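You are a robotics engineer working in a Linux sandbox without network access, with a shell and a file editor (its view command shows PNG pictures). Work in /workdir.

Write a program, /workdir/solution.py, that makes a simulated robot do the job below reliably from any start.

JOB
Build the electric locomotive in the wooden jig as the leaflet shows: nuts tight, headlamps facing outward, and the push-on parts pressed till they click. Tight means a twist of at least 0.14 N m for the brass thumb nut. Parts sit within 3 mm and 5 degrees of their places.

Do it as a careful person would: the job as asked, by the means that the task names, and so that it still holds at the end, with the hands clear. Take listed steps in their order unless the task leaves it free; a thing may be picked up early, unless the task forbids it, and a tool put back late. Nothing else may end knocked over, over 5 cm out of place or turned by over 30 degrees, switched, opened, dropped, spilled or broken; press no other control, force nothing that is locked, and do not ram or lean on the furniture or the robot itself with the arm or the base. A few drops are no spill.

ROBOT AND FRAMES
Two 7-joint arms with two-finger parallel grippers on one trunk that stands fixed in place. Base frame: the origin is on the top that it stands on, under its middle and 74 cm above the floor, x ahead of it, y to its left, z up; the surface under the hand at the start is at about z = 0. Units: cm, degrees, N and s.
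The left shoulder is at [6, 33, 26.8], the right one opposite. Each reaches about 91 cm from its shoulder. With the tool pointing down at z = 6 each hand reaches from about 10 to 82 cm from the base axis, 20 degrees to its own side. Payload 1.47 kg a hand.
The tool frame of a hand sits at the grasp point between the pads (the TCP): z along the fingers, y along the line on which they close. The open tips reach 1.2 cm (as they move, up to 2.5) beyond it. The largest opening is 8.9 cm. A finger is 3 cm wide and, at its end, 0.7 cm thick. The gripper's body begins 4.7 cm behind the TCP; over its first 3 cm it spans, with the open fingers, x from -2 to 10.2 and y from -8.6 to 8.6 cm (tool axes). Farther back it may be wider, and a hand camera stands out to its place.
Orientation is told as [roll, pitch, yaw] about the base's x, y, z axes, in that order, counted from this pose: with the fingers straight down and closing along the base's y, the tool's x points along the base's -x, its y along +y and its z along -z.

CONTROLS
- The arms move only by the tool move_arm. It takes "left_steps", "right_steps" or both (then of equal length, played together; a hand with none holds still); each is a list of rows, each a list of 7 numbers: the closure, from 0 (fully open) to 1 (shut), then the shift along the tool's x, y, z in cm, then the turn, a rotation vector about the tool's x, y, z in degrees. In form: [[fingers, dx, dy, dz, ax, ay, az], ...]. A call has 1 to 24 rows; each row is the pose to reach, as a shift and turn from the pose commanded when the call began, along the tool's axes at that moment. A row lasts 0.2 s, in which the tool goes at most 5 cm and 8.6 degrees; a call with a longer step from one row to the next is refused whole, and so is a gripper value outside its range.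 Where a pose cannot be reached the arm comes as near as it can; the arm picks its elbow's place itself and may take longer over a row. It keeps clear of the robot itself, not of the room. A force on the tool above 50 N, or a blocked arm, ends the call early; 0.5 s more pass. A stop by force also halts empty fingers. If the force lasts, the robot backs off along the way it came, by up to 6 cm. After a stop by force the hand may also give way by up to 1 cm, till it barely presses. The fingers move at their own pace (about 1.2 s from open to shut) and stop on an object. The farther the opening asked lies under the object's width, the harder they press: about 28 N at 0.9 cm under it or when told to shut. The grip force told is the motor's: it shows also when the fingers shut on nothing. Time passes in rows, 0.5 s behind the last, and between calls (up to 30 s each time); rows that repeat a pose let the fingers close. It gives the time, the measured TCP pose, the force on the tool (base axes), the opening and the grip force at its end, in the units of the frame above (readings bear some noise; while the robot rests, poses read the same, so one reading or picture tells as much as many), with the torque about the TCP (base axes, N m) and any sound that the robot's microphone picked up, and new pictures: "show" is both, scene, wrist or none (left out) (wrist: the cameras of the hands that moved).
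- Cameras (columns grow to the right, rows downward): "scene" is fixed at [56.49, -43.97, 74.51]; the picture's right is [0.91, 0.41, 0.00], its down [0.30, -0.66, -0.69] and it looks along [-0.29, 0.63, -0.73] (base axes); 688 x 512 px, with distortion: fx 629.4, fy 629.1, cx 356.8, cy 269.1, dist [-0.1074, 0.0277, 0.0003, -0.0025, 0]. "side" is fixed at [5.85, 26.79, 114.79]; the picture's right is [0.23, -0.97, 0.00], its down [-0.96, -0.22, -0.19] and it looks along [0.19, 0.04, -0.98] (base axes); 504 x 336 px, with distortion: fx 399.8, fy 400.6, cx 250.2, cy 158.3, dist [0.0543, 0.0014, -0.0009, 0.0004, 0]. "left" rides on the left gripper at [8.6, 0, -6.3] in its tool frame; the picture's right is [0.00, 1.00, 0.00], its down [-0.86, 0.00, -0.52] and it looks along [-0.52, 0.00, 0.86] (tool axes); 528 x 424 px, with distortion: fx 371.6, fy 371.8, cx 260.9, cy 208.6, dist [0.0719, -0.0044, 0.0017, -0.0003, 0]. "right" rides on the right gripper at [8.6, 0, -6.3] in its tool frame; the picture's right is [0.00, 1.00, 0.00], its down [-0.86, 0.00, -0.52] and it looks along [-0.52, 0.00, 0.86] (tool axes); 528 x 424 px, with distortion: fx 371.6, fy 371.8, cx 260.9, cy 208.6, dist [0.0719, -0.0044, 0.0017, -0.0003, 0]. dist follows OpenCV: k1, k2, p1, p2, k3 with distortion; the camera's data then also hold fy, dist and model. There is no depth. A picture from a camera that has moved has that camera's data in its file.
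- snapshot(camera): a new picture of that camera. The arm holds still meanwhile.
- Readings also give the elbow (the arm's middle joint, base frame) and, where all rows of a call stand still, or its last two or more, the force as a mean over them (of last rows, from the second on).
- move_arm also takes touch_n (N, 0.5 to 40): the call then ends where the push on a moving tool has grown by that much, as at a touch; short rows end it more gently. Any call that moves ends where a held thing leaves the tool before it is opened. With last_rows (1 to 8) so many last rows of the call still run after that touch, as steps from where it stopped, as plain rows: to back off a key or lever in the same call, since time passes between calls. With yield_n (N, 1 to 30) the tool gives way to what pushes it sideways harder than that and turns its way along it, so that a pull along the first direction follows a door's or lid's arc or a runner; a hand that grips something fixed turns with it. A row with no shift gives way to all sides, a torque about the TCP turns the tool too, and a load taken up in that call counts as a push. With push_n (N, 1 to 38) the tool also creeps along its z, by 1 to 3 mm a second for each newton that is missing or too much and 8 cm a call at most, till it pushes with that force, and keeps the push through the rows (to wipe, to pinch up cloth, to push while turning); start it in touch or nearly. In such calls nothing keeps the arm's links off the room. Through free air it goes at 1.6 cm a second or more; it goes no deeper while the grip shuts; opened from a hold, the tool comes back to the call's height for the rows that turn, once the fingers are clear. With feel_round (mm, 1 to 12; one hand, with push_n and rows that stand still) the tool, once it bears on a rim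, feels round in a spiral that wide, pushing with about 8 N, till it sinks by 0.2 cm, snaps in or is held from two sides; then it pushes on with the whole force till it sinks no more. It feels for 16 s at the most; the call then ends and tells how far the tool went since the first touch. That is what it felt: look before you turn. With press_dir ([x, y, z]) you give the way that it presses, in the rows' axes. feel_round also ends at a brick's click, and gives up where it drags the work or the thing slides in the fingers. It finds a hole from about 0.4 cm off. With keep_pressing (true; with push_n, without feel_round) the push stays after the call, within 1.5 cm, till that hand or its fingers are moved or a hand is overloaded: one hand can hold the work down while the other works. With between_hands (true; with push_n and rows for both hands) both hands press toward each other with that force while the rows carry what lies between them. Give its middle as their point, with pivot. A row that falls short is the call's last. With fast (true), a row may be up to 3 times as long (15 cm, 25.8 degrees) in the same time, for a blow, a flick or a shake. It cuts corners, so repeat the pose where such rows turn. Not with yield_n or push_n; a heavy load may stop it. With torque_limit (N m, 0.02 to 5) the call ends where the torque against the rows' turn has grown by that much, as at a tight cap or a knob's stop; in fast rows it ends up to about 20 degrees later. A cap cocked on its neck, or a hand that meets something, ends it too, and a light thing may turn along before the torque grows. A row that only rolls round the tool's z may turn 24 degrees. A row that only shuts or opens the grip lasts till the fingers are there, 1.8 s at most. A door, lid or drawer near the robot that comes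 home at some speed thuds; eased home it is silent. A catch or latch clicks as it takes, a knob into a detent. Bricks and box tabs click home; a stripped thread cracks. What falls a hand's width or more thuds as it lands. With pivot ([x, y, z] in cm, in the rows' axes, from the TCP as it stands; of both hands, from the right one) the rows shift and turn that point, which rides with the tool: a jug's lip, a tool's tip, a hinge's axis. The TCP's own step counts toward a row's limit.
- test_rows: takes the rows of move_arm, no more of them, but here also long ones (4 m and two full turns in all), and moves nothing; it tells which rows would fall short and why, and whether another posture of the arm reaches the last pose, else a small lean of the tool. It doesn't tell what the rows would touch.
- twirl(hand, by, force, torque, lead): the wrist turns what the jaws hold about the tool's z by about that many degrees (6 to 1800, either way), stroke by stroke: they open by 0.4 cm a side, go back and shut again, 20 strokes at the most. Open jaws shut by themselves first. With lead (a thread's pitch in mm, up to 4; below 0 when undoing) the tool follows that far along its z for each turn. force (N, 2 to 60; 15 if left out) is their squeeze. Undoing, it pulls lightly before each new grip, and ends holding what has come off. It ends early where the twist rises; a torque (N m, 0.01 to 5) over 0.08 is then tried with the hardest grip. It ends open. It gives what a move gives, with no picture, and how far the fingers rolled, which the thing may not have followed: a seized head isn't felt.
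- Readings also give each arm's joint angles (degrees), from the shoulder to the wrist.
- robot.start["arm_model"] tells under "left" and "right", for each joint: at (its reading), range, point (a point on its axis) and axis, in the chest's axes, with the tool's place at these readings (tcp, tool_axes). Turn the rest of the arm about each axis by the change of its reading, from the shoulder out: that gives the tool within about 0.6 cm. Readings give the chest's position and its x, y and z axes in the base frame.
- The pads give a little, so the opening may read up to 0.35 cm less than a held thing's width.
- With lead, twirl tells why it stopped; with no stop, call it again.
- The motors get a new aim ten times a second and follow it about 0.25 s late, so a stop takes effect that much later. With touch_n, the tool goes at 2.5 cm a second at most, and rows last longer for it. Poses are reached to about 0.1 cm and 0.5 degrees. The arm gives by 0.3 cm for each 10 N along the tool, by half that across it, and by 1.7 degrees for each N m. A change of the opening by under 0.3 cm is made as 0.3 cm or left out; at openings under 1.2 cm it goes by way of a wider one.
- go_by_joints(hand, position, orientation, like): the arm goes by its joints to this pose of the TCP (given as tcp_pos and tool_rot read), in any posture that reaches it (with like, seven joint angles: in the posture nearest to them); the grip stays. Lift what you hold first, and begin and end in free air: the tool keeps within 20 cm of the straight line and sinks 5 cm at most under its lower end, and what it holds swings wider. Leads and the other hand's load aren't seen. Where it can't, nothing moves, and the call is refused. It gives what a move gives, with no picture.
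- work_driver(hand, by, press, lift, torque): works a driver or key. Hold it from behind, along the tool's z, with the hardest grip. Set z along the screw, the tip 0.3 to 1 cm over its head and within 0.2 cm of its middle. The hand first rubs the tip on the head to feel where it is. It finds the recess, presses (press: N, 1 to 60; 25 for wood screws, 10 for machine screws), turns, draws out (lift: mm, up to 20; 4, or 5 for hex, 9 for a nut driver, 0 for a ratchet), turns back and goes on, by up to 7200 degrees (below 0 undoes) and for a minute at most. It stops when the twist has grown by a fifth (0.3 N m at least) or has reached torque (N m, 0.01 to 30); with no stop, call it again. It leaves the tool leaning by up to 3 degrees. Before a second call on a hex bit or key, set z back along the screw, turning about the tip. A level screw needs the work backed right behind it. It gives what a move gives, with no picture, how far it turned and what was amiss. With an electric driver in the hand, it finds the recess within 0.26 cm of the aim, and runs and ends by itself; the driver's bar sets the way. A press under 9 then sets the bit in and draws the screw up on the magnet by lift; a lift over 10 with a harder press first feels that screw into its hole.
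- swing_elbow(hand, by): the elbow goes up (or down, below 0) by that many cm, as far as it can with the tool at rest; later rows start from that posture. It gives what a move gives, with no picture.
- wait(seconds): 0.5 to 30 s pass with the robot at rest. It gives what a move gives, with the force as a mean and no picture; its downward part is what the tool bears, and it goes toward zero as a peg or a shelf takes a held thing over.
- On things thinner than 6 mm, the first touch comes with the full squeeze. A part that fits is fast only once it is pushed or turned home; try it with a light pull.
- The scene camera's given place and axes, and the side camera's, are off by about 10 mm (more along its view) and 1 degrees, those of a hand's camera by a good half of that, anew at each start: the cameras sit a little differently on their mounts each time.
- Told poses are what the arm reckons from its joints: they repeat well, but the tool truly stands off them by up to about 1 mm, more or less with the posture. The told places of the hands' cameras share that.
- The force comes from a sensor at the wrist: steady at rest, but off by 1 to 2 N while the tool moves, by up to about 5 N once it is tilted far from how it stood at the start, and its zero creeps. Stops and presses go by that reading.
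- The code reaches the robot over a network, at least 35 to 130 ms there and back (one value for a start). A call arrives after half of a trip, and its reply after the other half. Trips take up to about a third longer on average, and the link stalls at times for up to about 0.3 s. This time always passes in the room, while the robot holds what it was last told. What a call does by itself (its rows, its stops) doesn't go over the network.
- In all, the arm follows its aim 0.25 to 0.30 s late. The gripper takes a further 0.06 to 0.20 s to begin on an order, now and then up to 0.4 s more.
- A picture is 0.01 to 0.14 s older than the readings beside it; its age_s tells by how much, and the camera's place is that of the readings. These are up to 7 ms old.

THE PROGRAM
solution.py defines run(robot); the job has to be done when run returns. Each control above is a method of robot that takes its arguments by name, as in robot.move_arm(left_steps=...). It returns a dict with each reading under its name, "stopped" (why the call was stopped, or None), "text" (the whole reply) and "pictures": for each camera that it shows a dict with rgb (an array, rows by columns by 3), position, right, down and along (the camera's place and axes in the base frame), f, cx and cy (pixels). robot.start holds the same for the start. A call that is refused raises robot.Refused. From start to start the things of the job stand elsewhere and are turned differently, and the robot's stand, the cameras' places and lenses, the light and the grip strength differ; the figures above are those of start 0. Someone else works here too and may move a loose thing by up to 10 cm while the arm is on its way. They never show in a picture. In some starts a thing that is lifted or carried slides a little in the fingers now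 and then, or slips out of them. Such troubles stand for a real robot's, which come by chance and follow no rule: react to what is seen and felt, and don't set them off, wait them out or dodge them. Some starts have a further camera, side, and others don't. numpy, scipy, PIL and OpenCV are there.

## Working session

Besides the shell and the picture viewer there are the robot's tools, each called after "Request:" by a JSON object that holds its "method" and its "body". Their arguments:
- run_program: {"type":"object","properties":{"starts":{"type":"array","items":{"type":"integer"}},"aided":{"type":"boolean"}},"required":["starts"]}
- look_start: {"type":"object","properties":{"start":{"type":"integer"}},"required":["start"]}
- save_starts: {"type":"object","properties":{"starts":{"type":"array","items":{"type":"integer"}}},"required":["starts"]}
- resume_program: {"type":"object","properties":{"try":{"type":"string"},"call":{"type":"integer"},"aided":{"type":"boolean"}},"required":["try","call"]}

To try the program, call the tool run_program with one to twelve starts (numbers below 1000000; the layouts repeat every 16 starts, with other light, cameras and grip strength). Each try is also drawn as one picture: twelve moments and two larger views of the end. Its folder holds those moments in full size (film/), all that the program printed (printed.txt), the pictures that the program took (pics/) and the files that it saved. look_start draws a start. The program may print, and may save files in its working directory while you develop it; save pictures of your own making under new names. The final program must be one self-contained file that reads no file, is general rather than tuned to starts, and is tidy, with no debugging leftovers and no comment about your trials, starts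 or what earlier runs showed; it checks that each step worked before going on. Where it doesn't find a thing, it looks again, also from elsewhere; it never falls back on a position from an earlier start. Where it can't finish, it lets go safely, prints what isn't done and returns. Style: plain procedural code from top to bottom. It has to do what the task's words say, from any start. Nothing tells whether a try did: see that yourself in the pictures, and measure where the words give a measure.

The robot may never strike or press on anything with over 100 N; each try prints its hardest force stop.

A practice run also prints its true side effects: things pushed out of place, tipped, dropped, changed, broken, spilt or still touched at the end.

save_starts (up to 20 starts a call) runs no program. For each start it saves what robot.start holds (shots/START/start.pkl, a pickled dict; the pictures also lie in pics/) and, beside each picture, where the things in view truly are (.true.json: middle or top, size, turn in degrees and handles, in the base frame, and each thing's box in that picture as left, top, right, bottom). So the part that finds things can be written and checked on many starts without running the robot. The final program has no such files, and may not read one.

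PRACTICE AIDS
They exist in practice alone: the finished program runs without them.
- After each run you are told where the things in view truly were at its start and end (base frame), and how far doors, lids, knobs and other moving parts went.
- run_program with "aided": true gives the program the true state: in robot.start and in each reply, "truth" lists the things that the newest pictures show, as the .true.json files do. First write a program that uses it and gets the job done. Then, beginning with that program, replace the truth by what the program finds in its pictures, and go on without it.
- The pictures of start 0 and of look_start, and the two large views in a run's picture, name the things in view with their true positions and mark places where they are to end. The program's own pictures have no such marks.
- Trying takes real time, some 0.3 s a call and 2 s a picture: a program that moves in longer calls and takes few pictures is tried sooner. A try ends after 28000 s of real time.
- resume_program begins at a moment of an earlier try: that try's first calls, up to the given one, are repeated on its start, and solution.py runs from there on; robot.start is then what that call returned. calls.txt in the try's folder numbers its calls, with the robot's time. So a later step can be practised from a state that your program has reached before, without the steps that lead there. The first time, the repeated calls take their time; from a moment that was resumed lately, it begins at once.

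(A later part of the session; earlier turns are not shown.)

```bash
cd /workdir; cat src/a_base.py src/b_solid.py src/c_parts.py
```

```text
"""Builds the model locomotive of the leaflet in its wooden jig.

The hand cameras map the table and are calibrated on the jig. Every part is then located by fitting a
geometric model to the pictures, picked up, checked in the hand, put on by feel and checked in its seat.
Units are cm, degrees and N. A pose is a 4 x 4 matrix.
"""
from functools import cache

import cv2
import numpy as np
from scipy.optimize import minimize
from scipy.spatial.transform import Rotation

HANDS = ("left", "right")
DOWN = np.diag([-1.0, 1.0, -1.0])
UP = np.array([0.0, 0.0, 1.0])
inv = np.linalg.inv
norm = np.linalg.norm
state = {}


# ---------------------------------------------------------------- poses

def pose(position=(0, 0, 0), turn=(0, 0, 0)):
    """A pose from a position and a rotation vector."""
    T = np.eye(4)
    T[:3, :3] = Rotation.from_rotvec(turn, degrees=True).as_matrix()
    T[:3, 3] = position
    return T


def flat(x, y, z=0.0, yaw=0.0):
    return pose((x, y, z), (0, 0, yaw))


def raised(T, height):
    return flat(0, 0, height) @ T


def tool(position, yaw, tilt=0.0):
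    """A hand pose with the fingers down; a positive tilt leans the wrist away from the camera."""
    T = flat(*position, yaw) @ pose(turn=(0, tilt, 0))
    T[:3, :3] = T[:3, :3] @ DOWN
    return T


def apply(T, points):
    return np.asarray(points) @ T[:3, :3].T + T[:3, 3]


def gap(A, B):
    """Shift and rotation vector from pose A to pose B, in the axes of A."""
    D = inv(A) @ B
    return np.r_[D[:3, 3], Rotation.from_matrix(D[:3, :3]).as_rotvec(degrees=True)]


def yaw_of(T):
    """The turn about the vertical of a hand or of an upright part."""
    return np.degrees(np.arctan2(-T[..., 0, 1], T[..., 1, 1]))


def lean_of(T):
    return np.degrees(np.arccos(np.clip(T[2, 2], -1, 1)))


def wrap(angle, period=360):
    return (angle + period / 2) % period - period / 2


def unit(v):
    return v / (norm(v, axis=-1, keepdims=True) + 1e-12)


# ---------------------------------------------------------------- solid models

def bar(axis, outline, start, end, paint, taper=1.0):
    """A convex solid: an outline in the two other axes, drawn out along one. With no length it is a mark."""
    outline = np.array(outline, float)
    top = outline.mean(0) + (outline - outline.mean(0)) * taper
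    k = "xyz".index(axis)
    mark = start == end
    start -= 0.004 * np.sign(end) * mark
    return [(np.insert(outline, k, start, axis=1), np.insert(top, k, end, axis=1), paint, mark)]


def rectangle(u0, u1, v0, v1):
    return [(u0, v0), (u1, v0), (u1, v1), (u0, v1)]


def box(x0, x1, y0, y1, z0, z1, paint):
    return bar("z", rectangle(x0, x1, y0, y1), z0, z1, paint)


def arc(u, v, radius, first, last, count):
    a = np.radians(np.linspace(first, last, count))
    return list(zip(u + radius * np.cos(a), v + radius * np.sin(a)))


def rod(axis, u, v, radius, start, end, paint, taper=1.0):
    sides = 28 if radius > 0.545 else 14
    return bar(axis, arc(u, v, radius, 0, 360, sides + 1)[:-1], start, end, paint, taper)


def pin(x, y, radius, foot, top, paint):
    return rod("z", x, y, radius, foot, top - 0.15, paint) + rod("z", x, y, radius, top - 0.15, top, paint, 0.6)


def wire(start, end, paint):
    along = unit(np.subtract(end, start))
    side = unit(np.cross(along, UP))
    ring = np.array(arc(0, 0, 0.06, 0, 315, 8)) @ np.array([side, np.cross(along, side)])
    return [(ring + start, ring + end, paint, False)]


def mirrored(axes, solids):
    for axis in axes:
        flip = np.where(np.arange(3) == "xyz".index(axis), -1, 1)
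        solids = solids + [(low * flip, high * flip, paint, mark) for low, high, paint, mark in solids]
    return solids


def depths(model, points):
    """How far each point lies outside each solid of a model (below 0 inside)."""
    return np.maximum.reduceat(points @ model["normals"].T - model["levels"], model["firsts"], axis=1)


def build_model(solids, spacing=0.15):
    """Face planes, points along the edges and points on the surface of a set of convex solids."""
    normals, levels, firsts, edges, skin = [], [], [], [], []
    for number, (low, high, paint, mark) in enumerate(solids):
        n = len(low)
        middle = (low + high).mean(0) / 2
        faces = [np.array([low[i], low[(i + 1) % n], high[(i + 1) % n], high[i]]) for i in range(n)] + [low, high]
        centres = np.array([face.mean(0) for face in faces])
        areas = np.array([np.cross(face, np.roll(face, -1, 0)).sum(0) / 2 for face in faces])
        out = unit(areas) * np.sign(((centres - middle) * areas).sum(1, keepdims=True))
        firsts.append(len(normals))
        normals += list(out)
        levels += list((out * centres).sum(1))
        lines = [(high[i], high[(i + 1) % n], i, n + 1) for i in range(n)]
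        if not mark:
            lines += [(low[i], low[(i + 1) % n], i, n) for i in range(n)]
            lines += [(low[i], high[i], i, (i - 1) % n) for i in range(n)]
        for a, b, f, g in lines:
            count = int(np.ceil(norm(b - a) / spacing))
            along = unit(b - a)
            inward = [unit(centres[k] - a - along * ((centres[k] - a) @ along)) for k in (f, g)]
            facts = np.r_[along, out[n + 1 if mark else f], out[g], inward[0], inward[1], number, norm(b - a) / count]
            edges += [np.r_[a + (b - a) * (k + 0.5) / count, facts] for k in range(count)]
        for k in [n + 1] if mark else range(n + 2):
            face = faces[k]
            count = max(1, int(norm(areas[k]) / (1.5 * spacing) ** 2))
            fans = np.cumsum(norm(np.cross(face - centres[k], np.roll(face, -1, 0) - centres[k]), axis=1))
            u, v = (np.arange(count) + 0.5) / count, (np.arange(count) * 0.618 + 0.45) % 1
            i = np.searchsorted(fans, u * fans[-1])
            w = ((u * fans[-1] - np.r_[0, fans][i]) / np.diff(np.r_[0, fans])[i])[:, None]
            rim = face[i] * (1 - w) + face[(i + 1) % len(face)] * w
            points = centres[k] + (rim - centres[k]) * np.sqrt(v)[:, None]
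            skin.append(np.c_[points, np.tile(np.r_[out[k], number, norm(areas[k]) / count], (count, 1))])
    corners = [np.vstack(solid[:2]) for solid in solids]
    model = dict(normals=np.array(normals), levels=np.array(levels), firsts=np.array(firsts), corners=corners,
                 paints=np.array([solid[2] for solid in solids]), marks=np.array([solid[3] for solid in solids]),
                 low=np.vstack(corners).min(0), high=np.vstack(corners).max(0))
    edges, skin = np.array(edges), np.vstack(skin)
    owner = edges[:, 18].astype(int)
    others = (np.arange(len(solids)) != owner[:, None]) & ~model["marks"]
    alike = model["paints"] == model["paints"][owner][:, None]
    real, bare = model["marks"][owner], []
    for out, inward in ((edges[:, 6:9], edges[:, 12:15]), (edges[:, 9:12], edges[:, 15:18])):
        def within(rise, run):
            return (depths(model, edges[:, :3] + 0.012 * out * rise + 0.03 * inward * run) < 0) & others
        bare.append(~within(1, 1).any(1))
        real = real | bare[-1] & ((~(within(-1, -1) & alike).any(1)) | within(1, -1).any(1))
    sharp = ((edges[:, 6:9] * edges[:, 9:12]).sum(1) < 0.85) | model["marks"][owner]
    edges[~bare[0], 6:9], edges[~bare[1], 9:12] = edges[~bare[0], 9:12], edges[~bare[1], 6:9]
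    edges = edges[real]
    model.update(edge=edges[:, :3], along=edges[:, 3:6], side_a=edges[:, 6:9], side_b=edges[:, 9:12],
                 owner=owner[real], length=edges[:, 19], sharp=sharp[real])
    owner = skin[:, 6].astype(int)
    covering = np.where(model["marks"], np.arange(len(solids)) > owner[:, None], np.arange(len(solids)) != owner[:, None])
    under = depths(model, skin[:, :3] + 0.003 * skin[:, 3:6]) < np.where(model["marks"], 0.02, 0)
    skin = skin[~(under & covering).any(1)]
    model.update(skin=skin[:, :3], facing=skin[:, 3:6], skin_owner=skin[:, 6].astype(int), area=skin[:, 7])
    model["limits"] = np.float32([PAINTS[paint] for paint in model["paints"]])[model["skin_owner"]]
    return model


def hidden(model, points, eye, owner=None):
    """Which points a model hides from an eye, all in the model's axes."""
    ray = eye - points
    start = points + 0.03 * unit(ray)
    with np.errstate(divide="ignore", invalid="ignore"):
        a, b = (model["low"] - start) / ray, (model["high"] - start) / ray
    near = np.minimum(a, b).max(1).clip(0) < np.maximum(a, b).min(1).clip(None, 1)
    normals, levels = model["normals"].astype(np.float32), model["levels"].astype(np.float32)
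    here = start[near].astype(np.float32) @ normals.T - levels
    there = normals @ eye.astype(np.float32) - levels
    with np.errstate(divide="ignore", invalid="ignore"):
        cross = here / (here - there)
    enter = np.maximum.reduceat(np.where(here > 0, np.where(there > 0, 2, cross), 0), model["firsts"], axis=1)
    leave = np.minimum.reduceat(np.where((here <= 0) & (there > 0), cross, 1), model["firsts"], axis=1)
    hit = (enter < leave) & ~model["marks"]
    if owner is not None:
        hit[np.arange(len(hit)), owner[near]] = False
    near[near] = hit.any(1)
    return near


# ---------------------------------------------------------------- the parts
# Each stands upright on z = 0 with x along the locomotive; bonnet, coupling and lamp face +x.

def shape_finger():
    pad = arc(1.13, -0.45, 0.34, 0, 90, 4) + arc(-1.13, -0.45, 0.34, 90, 180, 4) + [(-1.46, -3.6), (1.46, -3.6)]
    plate = arc(1.13, -0.37, 0.44, 0, 90, 4) + arc(-1.13, -0.37, 0.44, 90, 180, 4) + [(-1.56, -4.0), (1.56, -4.0)]
    return (bar("y", pad, 0, 0.22, "black") + bar("y", plate, 0.22, 0.71, "black")
            + box(-0.85, 0.85, 0.71, 1.34, -5.0, -1.15, "black"))


def shape_leaflet():
    return bar("y", [(0, 0), (18.3, 0), (18.3, 26.3), (14.0, 26.3)], -21.0, 21.0, "paper")


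def shape_jig():
    cheek = [(1.25, 2.6), (1.88, 2.6), (1.88, 3.75), (1.55, 3.75), (1.25, 3.15)]
    stop = [(8.45, 2.6), (9.08, 2.6), (9.08, 3.75), (8.75, 3.75), (8.45, 3.15)]
    return (box(-11.5, 11.5, -3.8, 3.8, 0, 1.2, "beech")
            + mirrored("x", box(6.2, 9.08, -1.88, 1.88, 1.2, 2.6, "beech") + bar("y", stop, -1.18, 1.18, "beech"))
            + mirrored("xy", bar("x", cheek, 6.2, 8.22, "beech") + rod("z", 10.4, 2.7, 0.38, 1.25, 1.25, "steel")))


def shape_chassis():
    inner = [(1.4, 0.75), (3.36, 0.75), (3.36, 2.15), (3.1, 2.8), (1.4, 2.8)]
    outer = [(3.84, 0.75), (5.0, 0.75), (5.0, 2.8), (4.1, 2.8), (3.84, 2.15)]
    return (box(-5.0, 5.0, -0.9, 0.9, 0, 0.3, "grey") + box(-2.2, 2.2, -0.9, 0.9, 0.3, 1.2, "grey")
            + mirrored("y", box(-5.0, 5.0, 0.9, 1.2, 0, 0.75, "grey") + box(-1.4, 1.4, 0.9, 1.2, 0.75, 1.52, "grey"))
            + mirrored("xy", bar("y", inner, 0.9, 1.2, "grey") + bar("y", outer, 0.9, 1.2, "grey"))
            + mirrored("x", box(5.0, 8.4, -1.2, 1.2, 0, 2.8, "grey") + box(2.2, 2.4, -0.9, 0.9, 0.3, 1.92, "grey")
                       + pin(6.4, 0, 0.25, 2.8, 5.5, "steel")))


def shape_wheelset():
    wheel = (rod("y", 0, 1.45, 1.45, 1.44, 1.52, "steel") + rod("y", 0, 1.45, 1.3, 1.52, 1.9, "steel")
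             + rod("y", 0, 1.45, 1.12, 1.9, 1.9, "red") + rod("y", 0, 1.45, 0.78, 1.44, 1.25, "black", 0.3))
    return (mirrored("y", wheel) + rod("y", 0, 1.45, 0.2, -1.25, 1.25, "steel")
            + rod("y", 0, 1.45, 0.78, -0.25, 0.25, "brass"))


def shape_motor():
    can = [(0.85, 0.3), (0.85, 1.7), (0.6, 2.0), (-0.6, 2.0), (-0.85, 1.7), (-0.85, 0.3), (-0.6, 0), (0.6, 0)]
    end = (bar("x", can, 1.71, 1.99, "black") + rod("x", 0, 1.0, 0.1, 1.99, 2.9, "steel")
           + rod("x", 0, 1.0, 0.38, 2.9, 4.5, "brass"))
    return bar("x", can, -1.71, 1.71, "steel") + mirrored("x", end) + box(-0.9, 0.9, -0.35, 0.35, 2.0, 2.0, "brass")


def shape_footplate():
    end = (box(2.42, 10.0, -2.9, 2.9, 1.3, 1.6, "black") + rod("z", 6.4, 0, 0.31, 1.6, 1.6, "dark")
           + bar("y", [(3.3, 1.6), (3.66, 1.6), (3.5, 2.11), (3.41, 2.11)], -1.91, 1.91, "black")
           + bar("y", [(8.52, 1.6), (8.85, 1.6), (8.66, 2.11), (8.55, 2.11)], -1.91, 1.91, "black")
           + box(9.7, 10.0, -2.9, 2.9, 0, 1.3, "red") + box(10.0, 11.3, -0.6, 0.6, 0.15, 0.48, "black")
           + pin(10.75, 0, 0.18, 0.48, 1.4, "steel"))
    side = (box(-2.42, 2.42, 1.01, 2.9, 1.3, 1.6, "black") + box(-9.7, 9.7, 2.7, 2.9, 0.7, 1.3, "black")
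            + pin(0, 1.55, 0.18, 1.6, 2.25, "brass")
            + bar("x", [(2.2, 1.6), (2.53, 1.6), (2.41, 2.11), (2.3, 2.11)], -2.6, 2.6, "black"))
    buffer = rod("x", 2.05, 0.62, 0.17, 10.0, 10.55, "black") + rod("x", 2.05, 0.62, 0.41, 10.55, 10.74, "black")
    return mirrored("x", end) + mirrored("y", side) + mirrored("xy", buffer)


def shape_disc():
    return rod("z", 0, 0, 1.7, 0, 1.4, "grey") + rod("z", 0, 0, 0.28, 1.4, 1.4, "dark")


def shape_nut():
    return rod("z", 0, 0, 1.1, 0, 1.1, "brass") + rod("z", 0, 0, 0.28, 1.1, 1.1, "dark")


def shape_board():
    pads = box(0.65, 0.85, 1.4, 1.82, 1.0, 1.0, "steel") + box(0.95, 1.15, 1.4, 1.82, 1.0, 1.0, "steel")
    end = box(-1.3, 1.3, 1.05, 2.05, 0, 0.86, "black") + box(-0.4, 0.4, 1.29, 1.86, 1.0, 1.0, "black")
    return (box(-1.3, 1.3, -2.05, 2.05, 0.86, 1.0, "green") + mirrored("y", end) + mirrored("xy", pads)
            + pin(0, 0, 0.2, 1.0, 1.7, "brass"))


def shape_speaker():
    return (rod("z", 0, 0, 0.8, 0, 0.9, "steel") + rod("z", 0, 0, 1.1, 0.9, 1.4, "black")
            + rod("z", 0, 0, 1.1, 1.4, 1.4, "steel") + rod("z", 0, 0, 0.94, 1.4, 1.4, "black"))


def shape_cab():
    def windows(axis, face, spans):
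        return sum((bar(axis, rectangle(a, b, 3.5, 4.67), face, face, "dark") for a, b in spans), [])
    side = (box(-2.95, 2.95, 2.55, 2.8, 0, 2.72, "red") + box(-2.95, 2.95, 2.55, 2.8, 2.72, 5.2, "cream")
            + windows("y", 2.8, [(-2.5, -1.04), (-0.73, 0.73), (1.04, 2.5)]))
    end = (box(2.7, 2.95, -2.55, 2.55, 0, 2.72, "red") + box(2.7, 2.95, -2.55, 2.55, 2.72, 5.2, "cream")
           + windows("x", 2.95, [(-2.14, -0.25), (0.25, 2.14)]))
    return mirrored("y", side) + mirrored("x", end)


def shape_bonnet():
    shell = [(-2.2, 0), (2.2, 0)] + arc(1.5, 2.5, 0.7, 0, 90, 5) + arc(-1.5, 2.5, 0.7, 90, 180, 5)
    return (bar("x", shell, -3.1, 3.1, "red") + pin(2.0, 0, 0.2, 3.2, 3.9, "brass")
            + bar("x", rectangle(-1.2, 1.2, 0.8, 2.6), 3.1, 3.1, "dark")
            + mirrored("y", bar("y", rectangle(-3.05, 3.05, 0.45, 0.75), 2.2, 2.2, "cream")))


def shape_coupling():
    return (box(-0.6, 0.6, -0.6, 0.6, 0, 1.5, "iron") + rod("z", 0, 0, 0.22, 1.5, 1.5, "dark")
            + box(0.6, 1.8, -0.19, 0.19, 0, 0.4, "iron") + box(1.43, 1.8, -0.19, 0.19, 0.4, 1.0, "iron")
            + box(1.15, 1.43, -0.19, 0.19, 0.7, 1.0, "iron"))


def shape_roof():
    vault = [(-2.9, 0.6), (2.9, 0.6), (2.9, 1.0), (2.1, 1.25), (0.9, 1.4), (-0.9, 1.4), (-2.1, 1.25), (-2.9, 1.0)]
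    return (box(-2.65, 2.65, -2.5, 2.5, 0, 0.6, "grey") + bar("x", vault, -3.3, 3.3, "grey")
            + box(-2.0, 2.0, -1.4, 1.4, 1.2, 2.1, "grey") + mirrored("x", pin(1.1, 0, 0.2, 2.1, 2.7, "steel")))


def shape_pantograph():
    base = [(1.2, 0), (1.2, 0.76), (1.06, 0.9), (-1.06, 0.9), (-1.2, 0.76), (-1.2, 0)]
    arms = (wire((0.76, 1.0, 0.9), (2.17, 0.91, 1.56), "steel") + wire((2.17, 0.91, 1.56), (0, 0.59, 2.52), "steel")
            + wire((0.2, 1.39, 2.6), (0.2, 1.79, 2.32), "red"))
    end = wire((0.2, -1.39, 2.6), (0.2, 1.39, 2.6), "red") + wire((2.17, -0.91, 1.56), (2.17, 0.91, 1.56), "steel")
    return (bar("x", base, -1.9, 1.9, "red") + mirrored("x", end + rod("z", 1.1, 0, 0.21, 0.9, 0.9, "dark"))
            + mirrored("xy", arms))


def shape_lamp():
    return (box(-0.58, 0.58, -0.58, 0.58, 0, 0.82, "black") + rod("x", 0, 1.4, 0.6, -0.44, 0.6, "black")
            + rod("x", 0, 1.4, 0.6, -0.44, -0.8, "black", 0.5) + rod("x", 0, 1.4, 0.65, 0.6, 0.7, "brass")
            + rod("x", 0, 1.4, 0.51, 0.7, 0.7, "cream") + rod("z", 0, 0, 0.22, -0.001, -0.001, "dark"))


# Lowest and highest brightness, yellowness and redness of each paint, against the table's wood.
PAINTS = dict(black=(-9, -0.25, -0.5, 0.25, -0.13, 0.1), iron=(-1.6, 0.15, -0.5, 0.15, -0.13, 0.06),
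              grey=(-1.1, 9, -0.5, -0.06, -0.13, 0.05), steel=(-1.0, 9, -0.5, 0.15, -0.11, 0.07),
              brass=(-0.8, 9, 0.08, 9, -0.3, 0.06), red=(-9, 0.3, -9, 9, 0.06, 9), green=(-9, 0.3, -9, 9, -9, -0.15),
              cream=(-1.2, 9, -0.22, 0.15, -0.1, 0.15), dark=(-9, -0.1, -9, 9, -9, 9),
              beech=(-0.8, 0.4, -0.1, 0.25, 0.028, 0.2), paper=(-1.0, 9, -0.5, -0.08, -0.12, 0.06))
MODELS = {name[6:]: build_model(make(), 0.5 if name == "shape_leaflet" else 0.15)
          for name, make in list(globals().items()) if name.startswith("shape_")}


def middle(kind, T):
    return apply(T, (MODELS[kind]["low"] + MODELS[kind]["high"]) / 2)


def extent(kind):
    return MODELS[kind]["high"] - MODELS[kind]["low"]
```

```bash
cd /workdir; cat src/d_fit.py src/e_arm.py src/f_room.py
```

```text
# ---------------------------------------------------------------- fitting models to pictures

def told_pose(picture):
    T = pose(picture["position"])
    T[:3, :3] = Rotation.from_matrix(np.array([picture[k] for k in ("right", "down", "along")]).T).as_matrix()
    return T


def make_view(hand, picture, opening):
    return dict(hand=hand, rgb=np.ascontiguousarray(picture["rgb"], np.uint8), opening=opening,
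                tool=told_pose(picture) @ inv(state["told mount"][hand]),
                focal=np.array([picture["f"], picture.get("fy", picture["f"])]),
                centre=np.array([picture["cx"], picture["cy"]]), dist=np.array(picture.get("dist", np.zeros(5)), float))


def focal(view):
    return view["focal"] * state["zoom"][view["hand"]]


def camera(view):
    return view["tool"] @ state["mount"][view["hand"]]


def project(view, points):
    """Pixels of points in the base frame; those behind or far beside the camera land outside the picture."""
    q = apply(inv(camera(view)), points)
    x, y = (np.clip(q[..., k] / np.maximum(q[..., 2], 1e-3), -1.5, 1.5) for k in (0, 1))
    k1, k2, p1, p2, k3 = view["dist"]
    r = x * x + y * y
    stretch = 1 + r * (k1 + r * (k2 + r * k3))
    u = x * stretch + 2 * p1 * x * y + p2 * (r + 2 * x * x)
    v = y * stretch + 2 * p2 * x * y + p1 * (r + 2 * y * y)
    return np.stack([u, v], -1) * focal(view) + view["centre"]


def ground(view, pixels, height=0.0):
    """Where the rays through pixels meet a level plane."""
    lens = np.eye(3)
    lens[[0, 1], [0, 1]], lens[:2, 2] = focal(view), view["centre"]
    xy = cv2.undistortPoints(np.array(pixels, float).reshape(-1, 1, 2), lens, view["dist"]).reshape(-1, 2)
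    C = camera(view)
    rays = np.c_[xy, np.ones(len(xy))] @ C[:3, :3].T
    return C[:3, 3] + rays * ((height - C[2, 3]) / np.minimum(rays[:, 2:], -1e-3))


def inside(view, pixels, margin=2):
    return ((pixels > margin) & (pixels < np.array(view["rgb"].shape[1::-1]) - 1 - margin)).all(-1)


def sample(image, pixels):
    grid = pixels.astype(np.float32).reshape(-1, pixels.shape[-2], 2)
    found = cv2.remap(image, grid, None, cv2.INTER_LINEAR, borderMode=cv2.BORDER_REPLICATE)
    return found.reshape(pixels.shape[:-1] + image.shape[2:])


def tip_depth(opening):
    """How far the fingertips reach beyond the TCP."""
    return np.sqrt(5.5 ** 2 - (opening / 2 - 0.9) ** 2) - 3.0


def finger_poses(view):
    shift = (0, view["opening"] / 2, tip_depth(view["opening"]))
    return [view["tool"] @ flat(0, 0, 0, yaw) @ pose(shift) for yaw in (0, 180)]


def in_sight(view, points, blockers):
    """Which points in the base frame lie in the picture, behind neither the fingers nor other things."""
    eye = camera(view)[:3, 3]
    pixels = project(view, points)
    seen = inside(view, pixels, 4)
    if "screened" in view:
        seen[seen] = view["screened"][tuple(pixels[seen, ::-1].astype(int).T)] == 0
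    for kind, T in list(blockers) + [("finger", F) for F in finger_poses(view)]:
        back = inv(T)
        seen[seen] = ~hidden(MODELS[kind], apply(back, points[seen]), apply(back, eye))
    return seen


def thinned(chosen, most):
    return chosen[np.linspace(0, len(chosen) - 1, most).astype(int)] if len(chosen) > most else chosen


def visible_edges(view, model, T, blockers=(), most=900):
    eye = apply(inv(T), camera(view)[:3, 3])
    ray = unit(eye - model["edge"])
    a, b = (model["side_a"] * ray).sum(1), (model["side_b"] * ray).sum(1)
    facing = np.where(model["sharp"], (a > 0) | (b > 0), a * b < 0) & (np.abs((model["along"] * ray).sum(1)) < 0.96)
    chosen = thinned(np.flatnonzero(facing), most)
    chosen = chosen[in_sight(view, apply(T, model["edge"][chosen]), blockers)]
    return chosen[~hidden(model, model["edge"][chosen], eye, model["owner"][chosen])]


def contrast(view):
    """The picture as brightness and two strengthened colour differences."""
    if "contrast" not in view:
        mix = np.array([[0.4, 0.45, 0.15], [1.3, -1.3, 0], [0, 0.9, -0.9]], np.float32)
        image = cv2.transform(view["rgb"].astype(np.float32), mix)
        image[..., 1:] = cv2.GaussianBlur(image[..., 1:], (0, 0), 0.7)
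        view["contrast"] = image
    return view["contrast"]


def edge_offsets(view, points, along, reach):
    """Searches across edges: the distance in pixels to the likeliest step, its strength and the way across."""
    pixels = project(view, points)
    tangent = unit(project(view, points + 0.02 * along) - pixels)
    across = np.c_[-tangent[:, 1], tangent[:, 0]]
    steps = np.arange(-reach - 1.5, reach + 1.6, 0.5)
    line = pixels[:, None] + steps[:, None] * across[:, None]
    profile = sum(sample(contrast(view), line + side * tangent[:, None]) for side in (-1.2, 0, 1.2)) / 3
    slope = norm(profile[:, 3:] - profile[:, :-3], axis=2)
    before, peak, after = slope[:, :-2], slope[:, 1:-1], slope[:, 2:]
    spot = steps[2:-3] + 0.25 + 0.25 * (after - before) / np.maximum(2 * peak - before - after, 1e-3)
    strength = peak / (profile[:, 2:-3, 0] + 45)
    merit = np.where((peak >= before) & (peak > after), np.minimum(strength, 0.2) * np.exp(-(spot / reach) ** 2), 0)
    best = np.arange(len(points)), merit.argmax(1)
    found = merit[best] > 0
    return np.where(found, spot[best], reach), strength[best] * found, across


def pixel_rates(view, points, across, frame):
    """Pixels that points move across their edges for each cm and degree that they move in the axes of a frame."""
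    C = camera(view)
    q = apply(inv(C), points)
    n = across * focal(view) / q[:, 2:]
    rate = np.c_[n, -(n * q[:, :2]).sum(1) / q[:, 2]] @ C[:3, :3].T @ frame[:3, :3]
    return np.c_[rate, np.radians(np.cross(apply(inv(frame), points), rate))]


def trust(strength):
    return np.clip((strength - 0.03) / 0.07, 0, 1)


def solve_robustly(rates, offsets, weights, reach, stiffness, away):
    """The step that fits most edges, held by a spring towards where the estimate began."""
    step = np.zeros(rates.shape[1])
    for scale in (reach, reach / 2, reach / 3, reach / 4):
        w = weights / (1 + ((offsets - rates @ step) / max(scale, 0.35)) ** 2) ** 2
        information = rates.T @ (rates * w[:, None]) + stiffness
        step = np.linalg.solve(information, rates.T @ (w * offsets) - stiffness @ away)
    return step


def refine(solids, views, spread, reaches, blockers=(), most=900, axes=np.eye(4)):
    """Fits the edges of pairs of kind and pose to views, moving all of them as one.

    spread is how far they may shift and turn along the given axes, reaches how many pixels each round searches.
    Returns the change of pose and the share of the visible edges that the pictures show.
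    """
    frame, change, away = axes.copy(), np.eye(4), np.zeros(6)
    frame[:3, 3] = np.mean([middle(kind, T) for kind, T in solids], 0)
    stiffness = np.diag(np.array(spread, float) ** -2)
    for turn, reach in enumerate(reaches):
        moved = [(kind, change @ T) for kind, T in solids]
        if turn in (0, len(reaches) - 2):
            chosen = [(view, k, visible_edges(view, MODELS[kind], T, moved[:k] + moved[k + 1:] + list(blockers), most))
                      for view in views for k, (kind, T) in enumerate(moved)]
        rows = []
        for view, k, i in chosen:
            model, T = MODELS[moved[k][0]], moved[k][1]
            if len(i) > 5:
                points = apply(T, model["edge"][i])
                offsets, strength, across = edge_offsets(view, points, model["along"][i] @ T[:3, :3].T, reach)
                rows.append(np.c_[pixel_rates(view, points, across, frame), offsets, trust(strength),
                                  model["length"][i] / model["length"][i].mean()])
        if not rows:
            return change, 0.0
        rates, offsets, trusted, lengths = (np.vstack(rows)[:, k] for k in (slice(6), 6, 7, 8))
        step = solve_robustly(rates, offsets, trusted * lengths, reach, stiffness, away)
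        away += step
        change = frame @ pose(step[:3], step[3:]) @ inv(frame) @ change
    leeway = 0.7 + 0.02 * norm(rates[:, :3], axis=1)
    return change, np.average(trusted * np.exp(-((offsets - rates @ step) / leeway) ** 2), weights=lengths)


def calibrate(views, things, reaches):
    """Fits the cameras' mounts and focal lengths, together with the things' poses, to those things and the fingers."""
    count = 14 + 6 * (len(things) + len(views))
    spread = np.r_[np.tile([0.6, 0.6, 1.2, 0.6, 0.6, 0.6, 0.006], 2), np.tile([2, 2, 0.03, 0.05, 0.05, 10], len(things)),
                   np.tile([0.04, 0.04, 0.04, 0.06, 0.06, 0.06], len(views))]
    away = np.zeros(count)
    away[:14] = np.ravel([np.r_[gap(state["told mount"][h], state["mount"][h]), state["zoom"][h] - 1] for h in HANDS])
    for reach in reaches:
        rates, facts = [], []
        for v, view in enumerate(views, len(things)):
            seen = [(t, thing["kind"], thing["pose"]) for t, thing in enumerate(things)]
            for t, kind, T in seen + [(None, "finger", F) for F in finger_poses(view)]:
                model = MODELS[kind]
                i = visible_edges(view, model, T, most=1500 if kind == "jig" else 400)
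                if len(i) < 10:
                    continue
                points = apply(T, model["edge"][i])
                offsets, strength, across = edge_offsets(view, points, model["along"][i] @ T[:3, :3].T, reach)
                block, first = np.zeros((len(i), count), np.float32), 7 * HANDS.index(view["hand"])
                block[:, first:first + 6] = -pixel_rates(view, points, across, camera(view))
                block[:, first + 6] = ((project(view, points) - view["centre"]) * across).sum(1)
                if t is not None:
                    block[:, 14 + 6 * t:20 + 6 * t] = pixel_rates(view, points, across, pose(T[:3, 3]))
                    block[:, 14 + 6 * v:20 + 6 * v] = -pixel_rates(view, points, across, view["tool"])
                rates.append(block)
                facts.append(np.c_[offsets, trust(strength) * (0.1 if t is None else 1)])
        step = solve_robustly(np.vstack(rates), *np.vstack(facts).T, reach, np.diag(spread ** -2), away)
        away += step
        for hand, change in zip(HANDS, step[:14].reshape(2, 7)):
            state["mount"][hand] = state["mount"][hand] @ pose(change[:3], change[3:6])
            state["zoom"][hand] += change[6]
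        changes = [pose(change[:3], change[3:]) for change in step[14:].reshape(-1, 6)]
        for thing, change in zip(things, changes):
            here = pose(thing["pose"][:3, 3])
            thing["pose"] = here @ change @ inv(here) @ thing["pose"]
        for view, change in zip(views, changes[len(things):]):
            view["tool"] = view["tool"] @ change


# ---------------------------------------------------------------- the arms

WIDEST = 8.89


class Trouble(Exception):
    """A step did not go as planned."""


class Refusal(Trouble):
    """The robot would not make a move."""


def command(name, **arguments):
    try:
        reply = getattr(state["robot"], name)(**arguments)
    except state["robot"].Refused as refusal:
        raise Refusal(f"{name} was refused: {refusal}")
    if "left_tcp_pos" in reply:
        state["reading"] = reply
    return reply


def reading(hand, name):
    return np.array(state["reading"][f"{hand}_{name}"], float)


def hand_pose(hand):
    T = pose(reading(hand, "tcp_pos"))
    T[:3, :3] = Rotation.from_euler("xyz", reading(hand, "tool_rot"), degrees=True).as_matrix() @ DOWN
    return T


def side_of(hand):
    return 1 if hand == "left" else -1


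def other(hand):
    return HANDS[hand == "left"]


def shoulder(hand):
    return np.add(state["arms"][hand]["point"][0], state["chest"])


def forward(hand, angles):
    """For rows of joint angles: the tool's poses, and a point and the axis of each joint."""
    arm = state["arms"][hand]
    turns = np.radians(np.atleast_2d(angles) - arm["at"])[..., None, None]
    T, points, axes = pose(state["chest"]), [], []
    for joint, (point, axis) in enumerate(zip(np.array(arm["point"]), unit(np.array(arm["axis"])))):
        K = np.cross(np.eye(3), axis)
        step = np.tile(np.eye(4), (len(turns), 1, 1))
        step[:, :3, :3] += np.sin(turns[:, joint]) * K + (1 - np.cos(turns[:, joint])) * (K @ K)
        step[:, :3, 3] = point - step[:, :3, :3] @ point
        T = T @ step
        points.append(T[:, :3, :3] @ point + T[:, :3, 3])
        axes.append(T[:, :3, :3] @ axis)
    grasp = pose(arm["tcp"])
    grasp[:3, :3] = np.transpose(arm["tool_axes"])
    return T @ grasp, np.stack(points, 1), np.stack(axes, 1)


def inverse(hand, poses, near=None):
    """Joint angles with the elbow up for tool poses, and the strain of each posture (infinite if out of reach)."""
    poses = np.reshape(poses, (-1, 4, 4))
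    low, high = np.transpose(state["arms"][hand]["range"])
    wrist = poses[:, :3, 3] - 25 * poses[:, :3, 2] - shoulder(hand)
    bearing, radius = np.degrees(np.arctan2(wrist[:, 1], wrist[:, 0])), norm(wrist[:, :2], axis=1)
    q = np.zeros((len(poses), 7))
    q[:, 0] = -side_of(hand) * bearing
    q[:, 1] = np.interp(radius, [20, 45, 70], [-50, 0, 55])
    q[:, 3] = np.interp(radius, [20, 45, 70], [165, 125, 40])
    q[:, 5] = 180 - q[:, 1] - q[:, 3]
    q[:, 6] = side_of(hand) * wrap(yaw_of(poses) - bearing - 180)
    if near is not None:
        q[:] = near
    for _ in range(22):
        T, points, axes = forward(hand, q)
        twist = Rotation.from_matrix(poses[:, :3, :3] @ T[:, :3, :3].transpose(0, 2, 1)).as_rotvec()
        error = np.c_[poses[:, :3, 3] - T[:, :3, 3], 30 * twist]
        J = np.concatenate([np.cross(axes, T[:, None, :3, 3] - points), 30 * axes], 2)
        excess = np.radians(q - np.clip(q, low + 20, high - 20))
        spring = np.where(excess != 0, 0.3, 0.0)
        pull = spring * excess
        spring[:, 2] += 0.02
        pull[:, 2] += 0.02 * np.radians(q[:, 2])
        damped = J @ J.transpose(0, 2, 1) + (spring + 0.05)[:, :, None] * np.eye(7)
        step = np.degrees(np.linalg.solve(damped, J @ error[..., None] - pull[..., None])[..., 0])
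        q = np.clip(q + step * np.minimum(1, 20 / (np.abs(step).max(1, keepdims=True) + 1e-9)), low + 3, high - 3)
    spare = np.minimum(q - low, high - q)
    spare[:, 3] = np.minimum(spare[:, 3], q[:, 3] - 18)
    strain = (np.clip(1 - spare / 35, 0, None) ** 2).sum(1) * 3 + (q[:, 2] / 40) ** 2 + (q[:, 4] / 90) ** 2
    return q, np.where((norm(error, axis=1) < 0.1) & (spare.min(1) > 7), strain, np.inf)


def glide(hand, goal, step=4.5, hold=0, **options):
    """Moves the tool in a straight line; options go to move_arm."""
    way = gap(hand_pose(hand), goal)
    way[3:] *= norm(way[3:]) > 0.45
    count = int(max(1, np.ceil(norm(way[:3]) / step), np.ceil(norm(way[3:]) / 8)))
    if count + hold > 24:
        reply = glide(hand, hand_pose(hand) @ pose(way[:3] / 2, way[3:] / 2), step, **options)
        return reply if reply["stopped"] else glide(hand, goal, step, hold, **options)
    rows = [[state["closure"][hand], *(way * min(k / count, 1)).tolist()] for k in range(1, count + hold + 1)]
    return command("move_arm", **{hand + "_steps": rows}, **options)


def set_fingers(hand, opening):
    state["closure"][hand] = float(np.clip(1 - opening / WIDEST, 0, 1))
    command("move_arm", **{hand + "_steps": [[state["closure"][hand], 0, 0, 0, 0, 0, 0]] * 2})
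    return float(reading(hand, "opening"))


def look(hand):
    command("wait", seconds=0.5)
    return make_view(hand, command("snapshot", camera=hand)["pictures"][hand], float(reading(hand, "opening")))


# ---------------------------------------------------------------- keeping clear

CELL = 0.25
CORNER = np.array([-36.0, -84.0])
GRID = CORNER + CELL * (np.stack(np.meshgrid(np.arange(512), np.arange(800), indexing="ij"), -1) + 0.5)
TALL = 200.0
BALLS = np.array([5.5, 5.5, 9.5, 6.5, 6.5, 7.5, 6.5, 6.5, 6.5, 7.0, 5.0, 6.0, 4.5, 3.0])


def cells(points, size=CELL):
    i = np.floor((points[..., :2] - CORNER) / size).astype(np.int32)
    return tuple(np.clip(i[..., k], 0, int(GRID.shape[k] * CELL / size) - 1) for k in (0, 1))


def spread(heights, size, count):
    """A height map grown sideways and upward, cell by cell."""
    layers = []
    for k in range(count):
        heights = cv2.dilate(heights, cv2.getStructuringElement(cv2.MORPH_CROSS if k % 2 else cv2.MORPH_RECT, (3, 3)))
        layers.append(np.where(heights > 0, heights + np.float32(k * size), 0).astype(np.float16))
    return np.stack(layers, -1)


def stamp(heights, kind, T):
    points = apply(T, np.vstack([MODELS[kind]["skin"], MODELS[kind]["edge"]]))
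    np.maximum.at(heights, cells(points), points[:, 2])


def on_the_table():
    return [thing for thing in state["things"] if not any(held and held[0] is thing for held in state["held"].values())]


def obstacles(but=None):
    """The heights of all that stands on the table, finely for the hand and coarsely for the arm."""
    heights = state["clutter"].copy()
    for thing in on_the_table():
        if thing is not but:
            stamp(heights, thing["kind"], thing["pose"])
    coarse = heights.reshape(len(heights) // 4, 4, -1, 4).max((1, 3))
    return spread(heights, CELL, 10), spread(coarse, 1.0, 14)


def room(layers, size, points):
    """How far points stay from the obstacles, as far as the layers tell."""
    return (points[..., 2, None] > layers[cells(points, size)]).sum(-1) * size


def lattice(xs, ys, zs):
    return np.stack(np.meshgrid(xs, ys, zs), -1).reshape(-1, 3)


def finger_points(opening):
    tip, half = tip_depth(opening), opening / 2
    one = np.vstack([lattice(np.linspace(-1.5, 1.5, 7), [half, half + 0.7], [tip]),
                     lattice([-1.5, 1.5], [half, half + 0.7], tip - np.arange(0.5, 4.1, 0.7)),
                     lattice([-0.9, -0.3, 0.3, 0.9], [half + 1.4], [tip - 1.1, tip - 2.5, tip - 4])])
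    return np.vstack([one, one * [1, -1, 1]])


def body_points(opening):
    knuckle, depth = np.interp(opening, [0, WIDEST], [5.6, 8.6]), np.interp(opening, [0, WIDEST], [-4.2, -6.0])
    links = [(x, y, z) for x in (-1.3, 0, 1.3) for y, z in np.linspace((opening / 2 + 1.4, tip_depth(opening) - 4),
                                                                       (knuckle, depth), 5)]
    one = np.vstack([links, lattice([-2, 0, 2], np.linspace(0, 5.2, 5), [-4.5]),
                     lattice([-3.6, 3.6], [0, 2.6, 5.2], [-11, -14]), lattice([-5.5, -3.1], [0, 1.3, 2.6], [-8.1, -11.6]),
                     lattice([4, 5.6, 7.2, 9, 10.8], [0, 1.3], [-6.2, -9.5])])
    return np.vstack([one, one * [1, -1, 1]])


def carried(poses, points):
    return np.einsum("nab,kb->nka", poses[:, :3, :3], points) + poses[:, None, :3, 3]


def balls(hand, angles):
    """The middles of balls of radius BALLS that cover an arm from its foot to the camera."""
    T, joints, _ = forward(hand, angles)
    top, upper, elbow, wrist = (joints[:, k] for k in (0, 2, 3, 4))
    links = [top - 20 * UP, top - 12 * UP, top, (top + upper) / 2, upper, elbow,
             (2 * elbow + wrist) / 3, (elbow + 2 * wrist) / 3, wrist]
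    ends = carried(T, np.array([(0, 0, -24), (0, 0, -16), (0, 0, -9), (0, 0, -2), (9, 0, -8)]))
    return np.concatenate([np.stack(links, 1), ends], 1)


def arm_room(hand, angles, maps, other_angles):
    """How far the arm stays from the room, from itself and from the other arm."""
    own, beside = balls(hand, angles), balls(other(hand), other_angles)
    apart = norm(own[:, 3:, None] - beside, axis=-1) - BALLS[3:, None] - BALLS
    folded = norm(own[:, 8:, None] - own[:, None, :4], axis=-1) - BALLS[8:, None] - BALLS[:4]
    around = np.minimum(room(maps[1], 1.0, own[:, 3:11]), own[:, 3:11, 2]) - BALLS[3:11]
    return np.minimum.reduce([apart.min((1, 2)) - 2, folded.min((1, 2)) + 1, around.min(1)])


def hand_room(poses, points, maps, floor):
    """How far points that ride with the tool stay from obstacles; 0 where they come lower than floor."""
    points = carried(poses, points)
    return np.where(points[..., 2] > floor, room(maps[0], CELL, points), 0).min(1)
```

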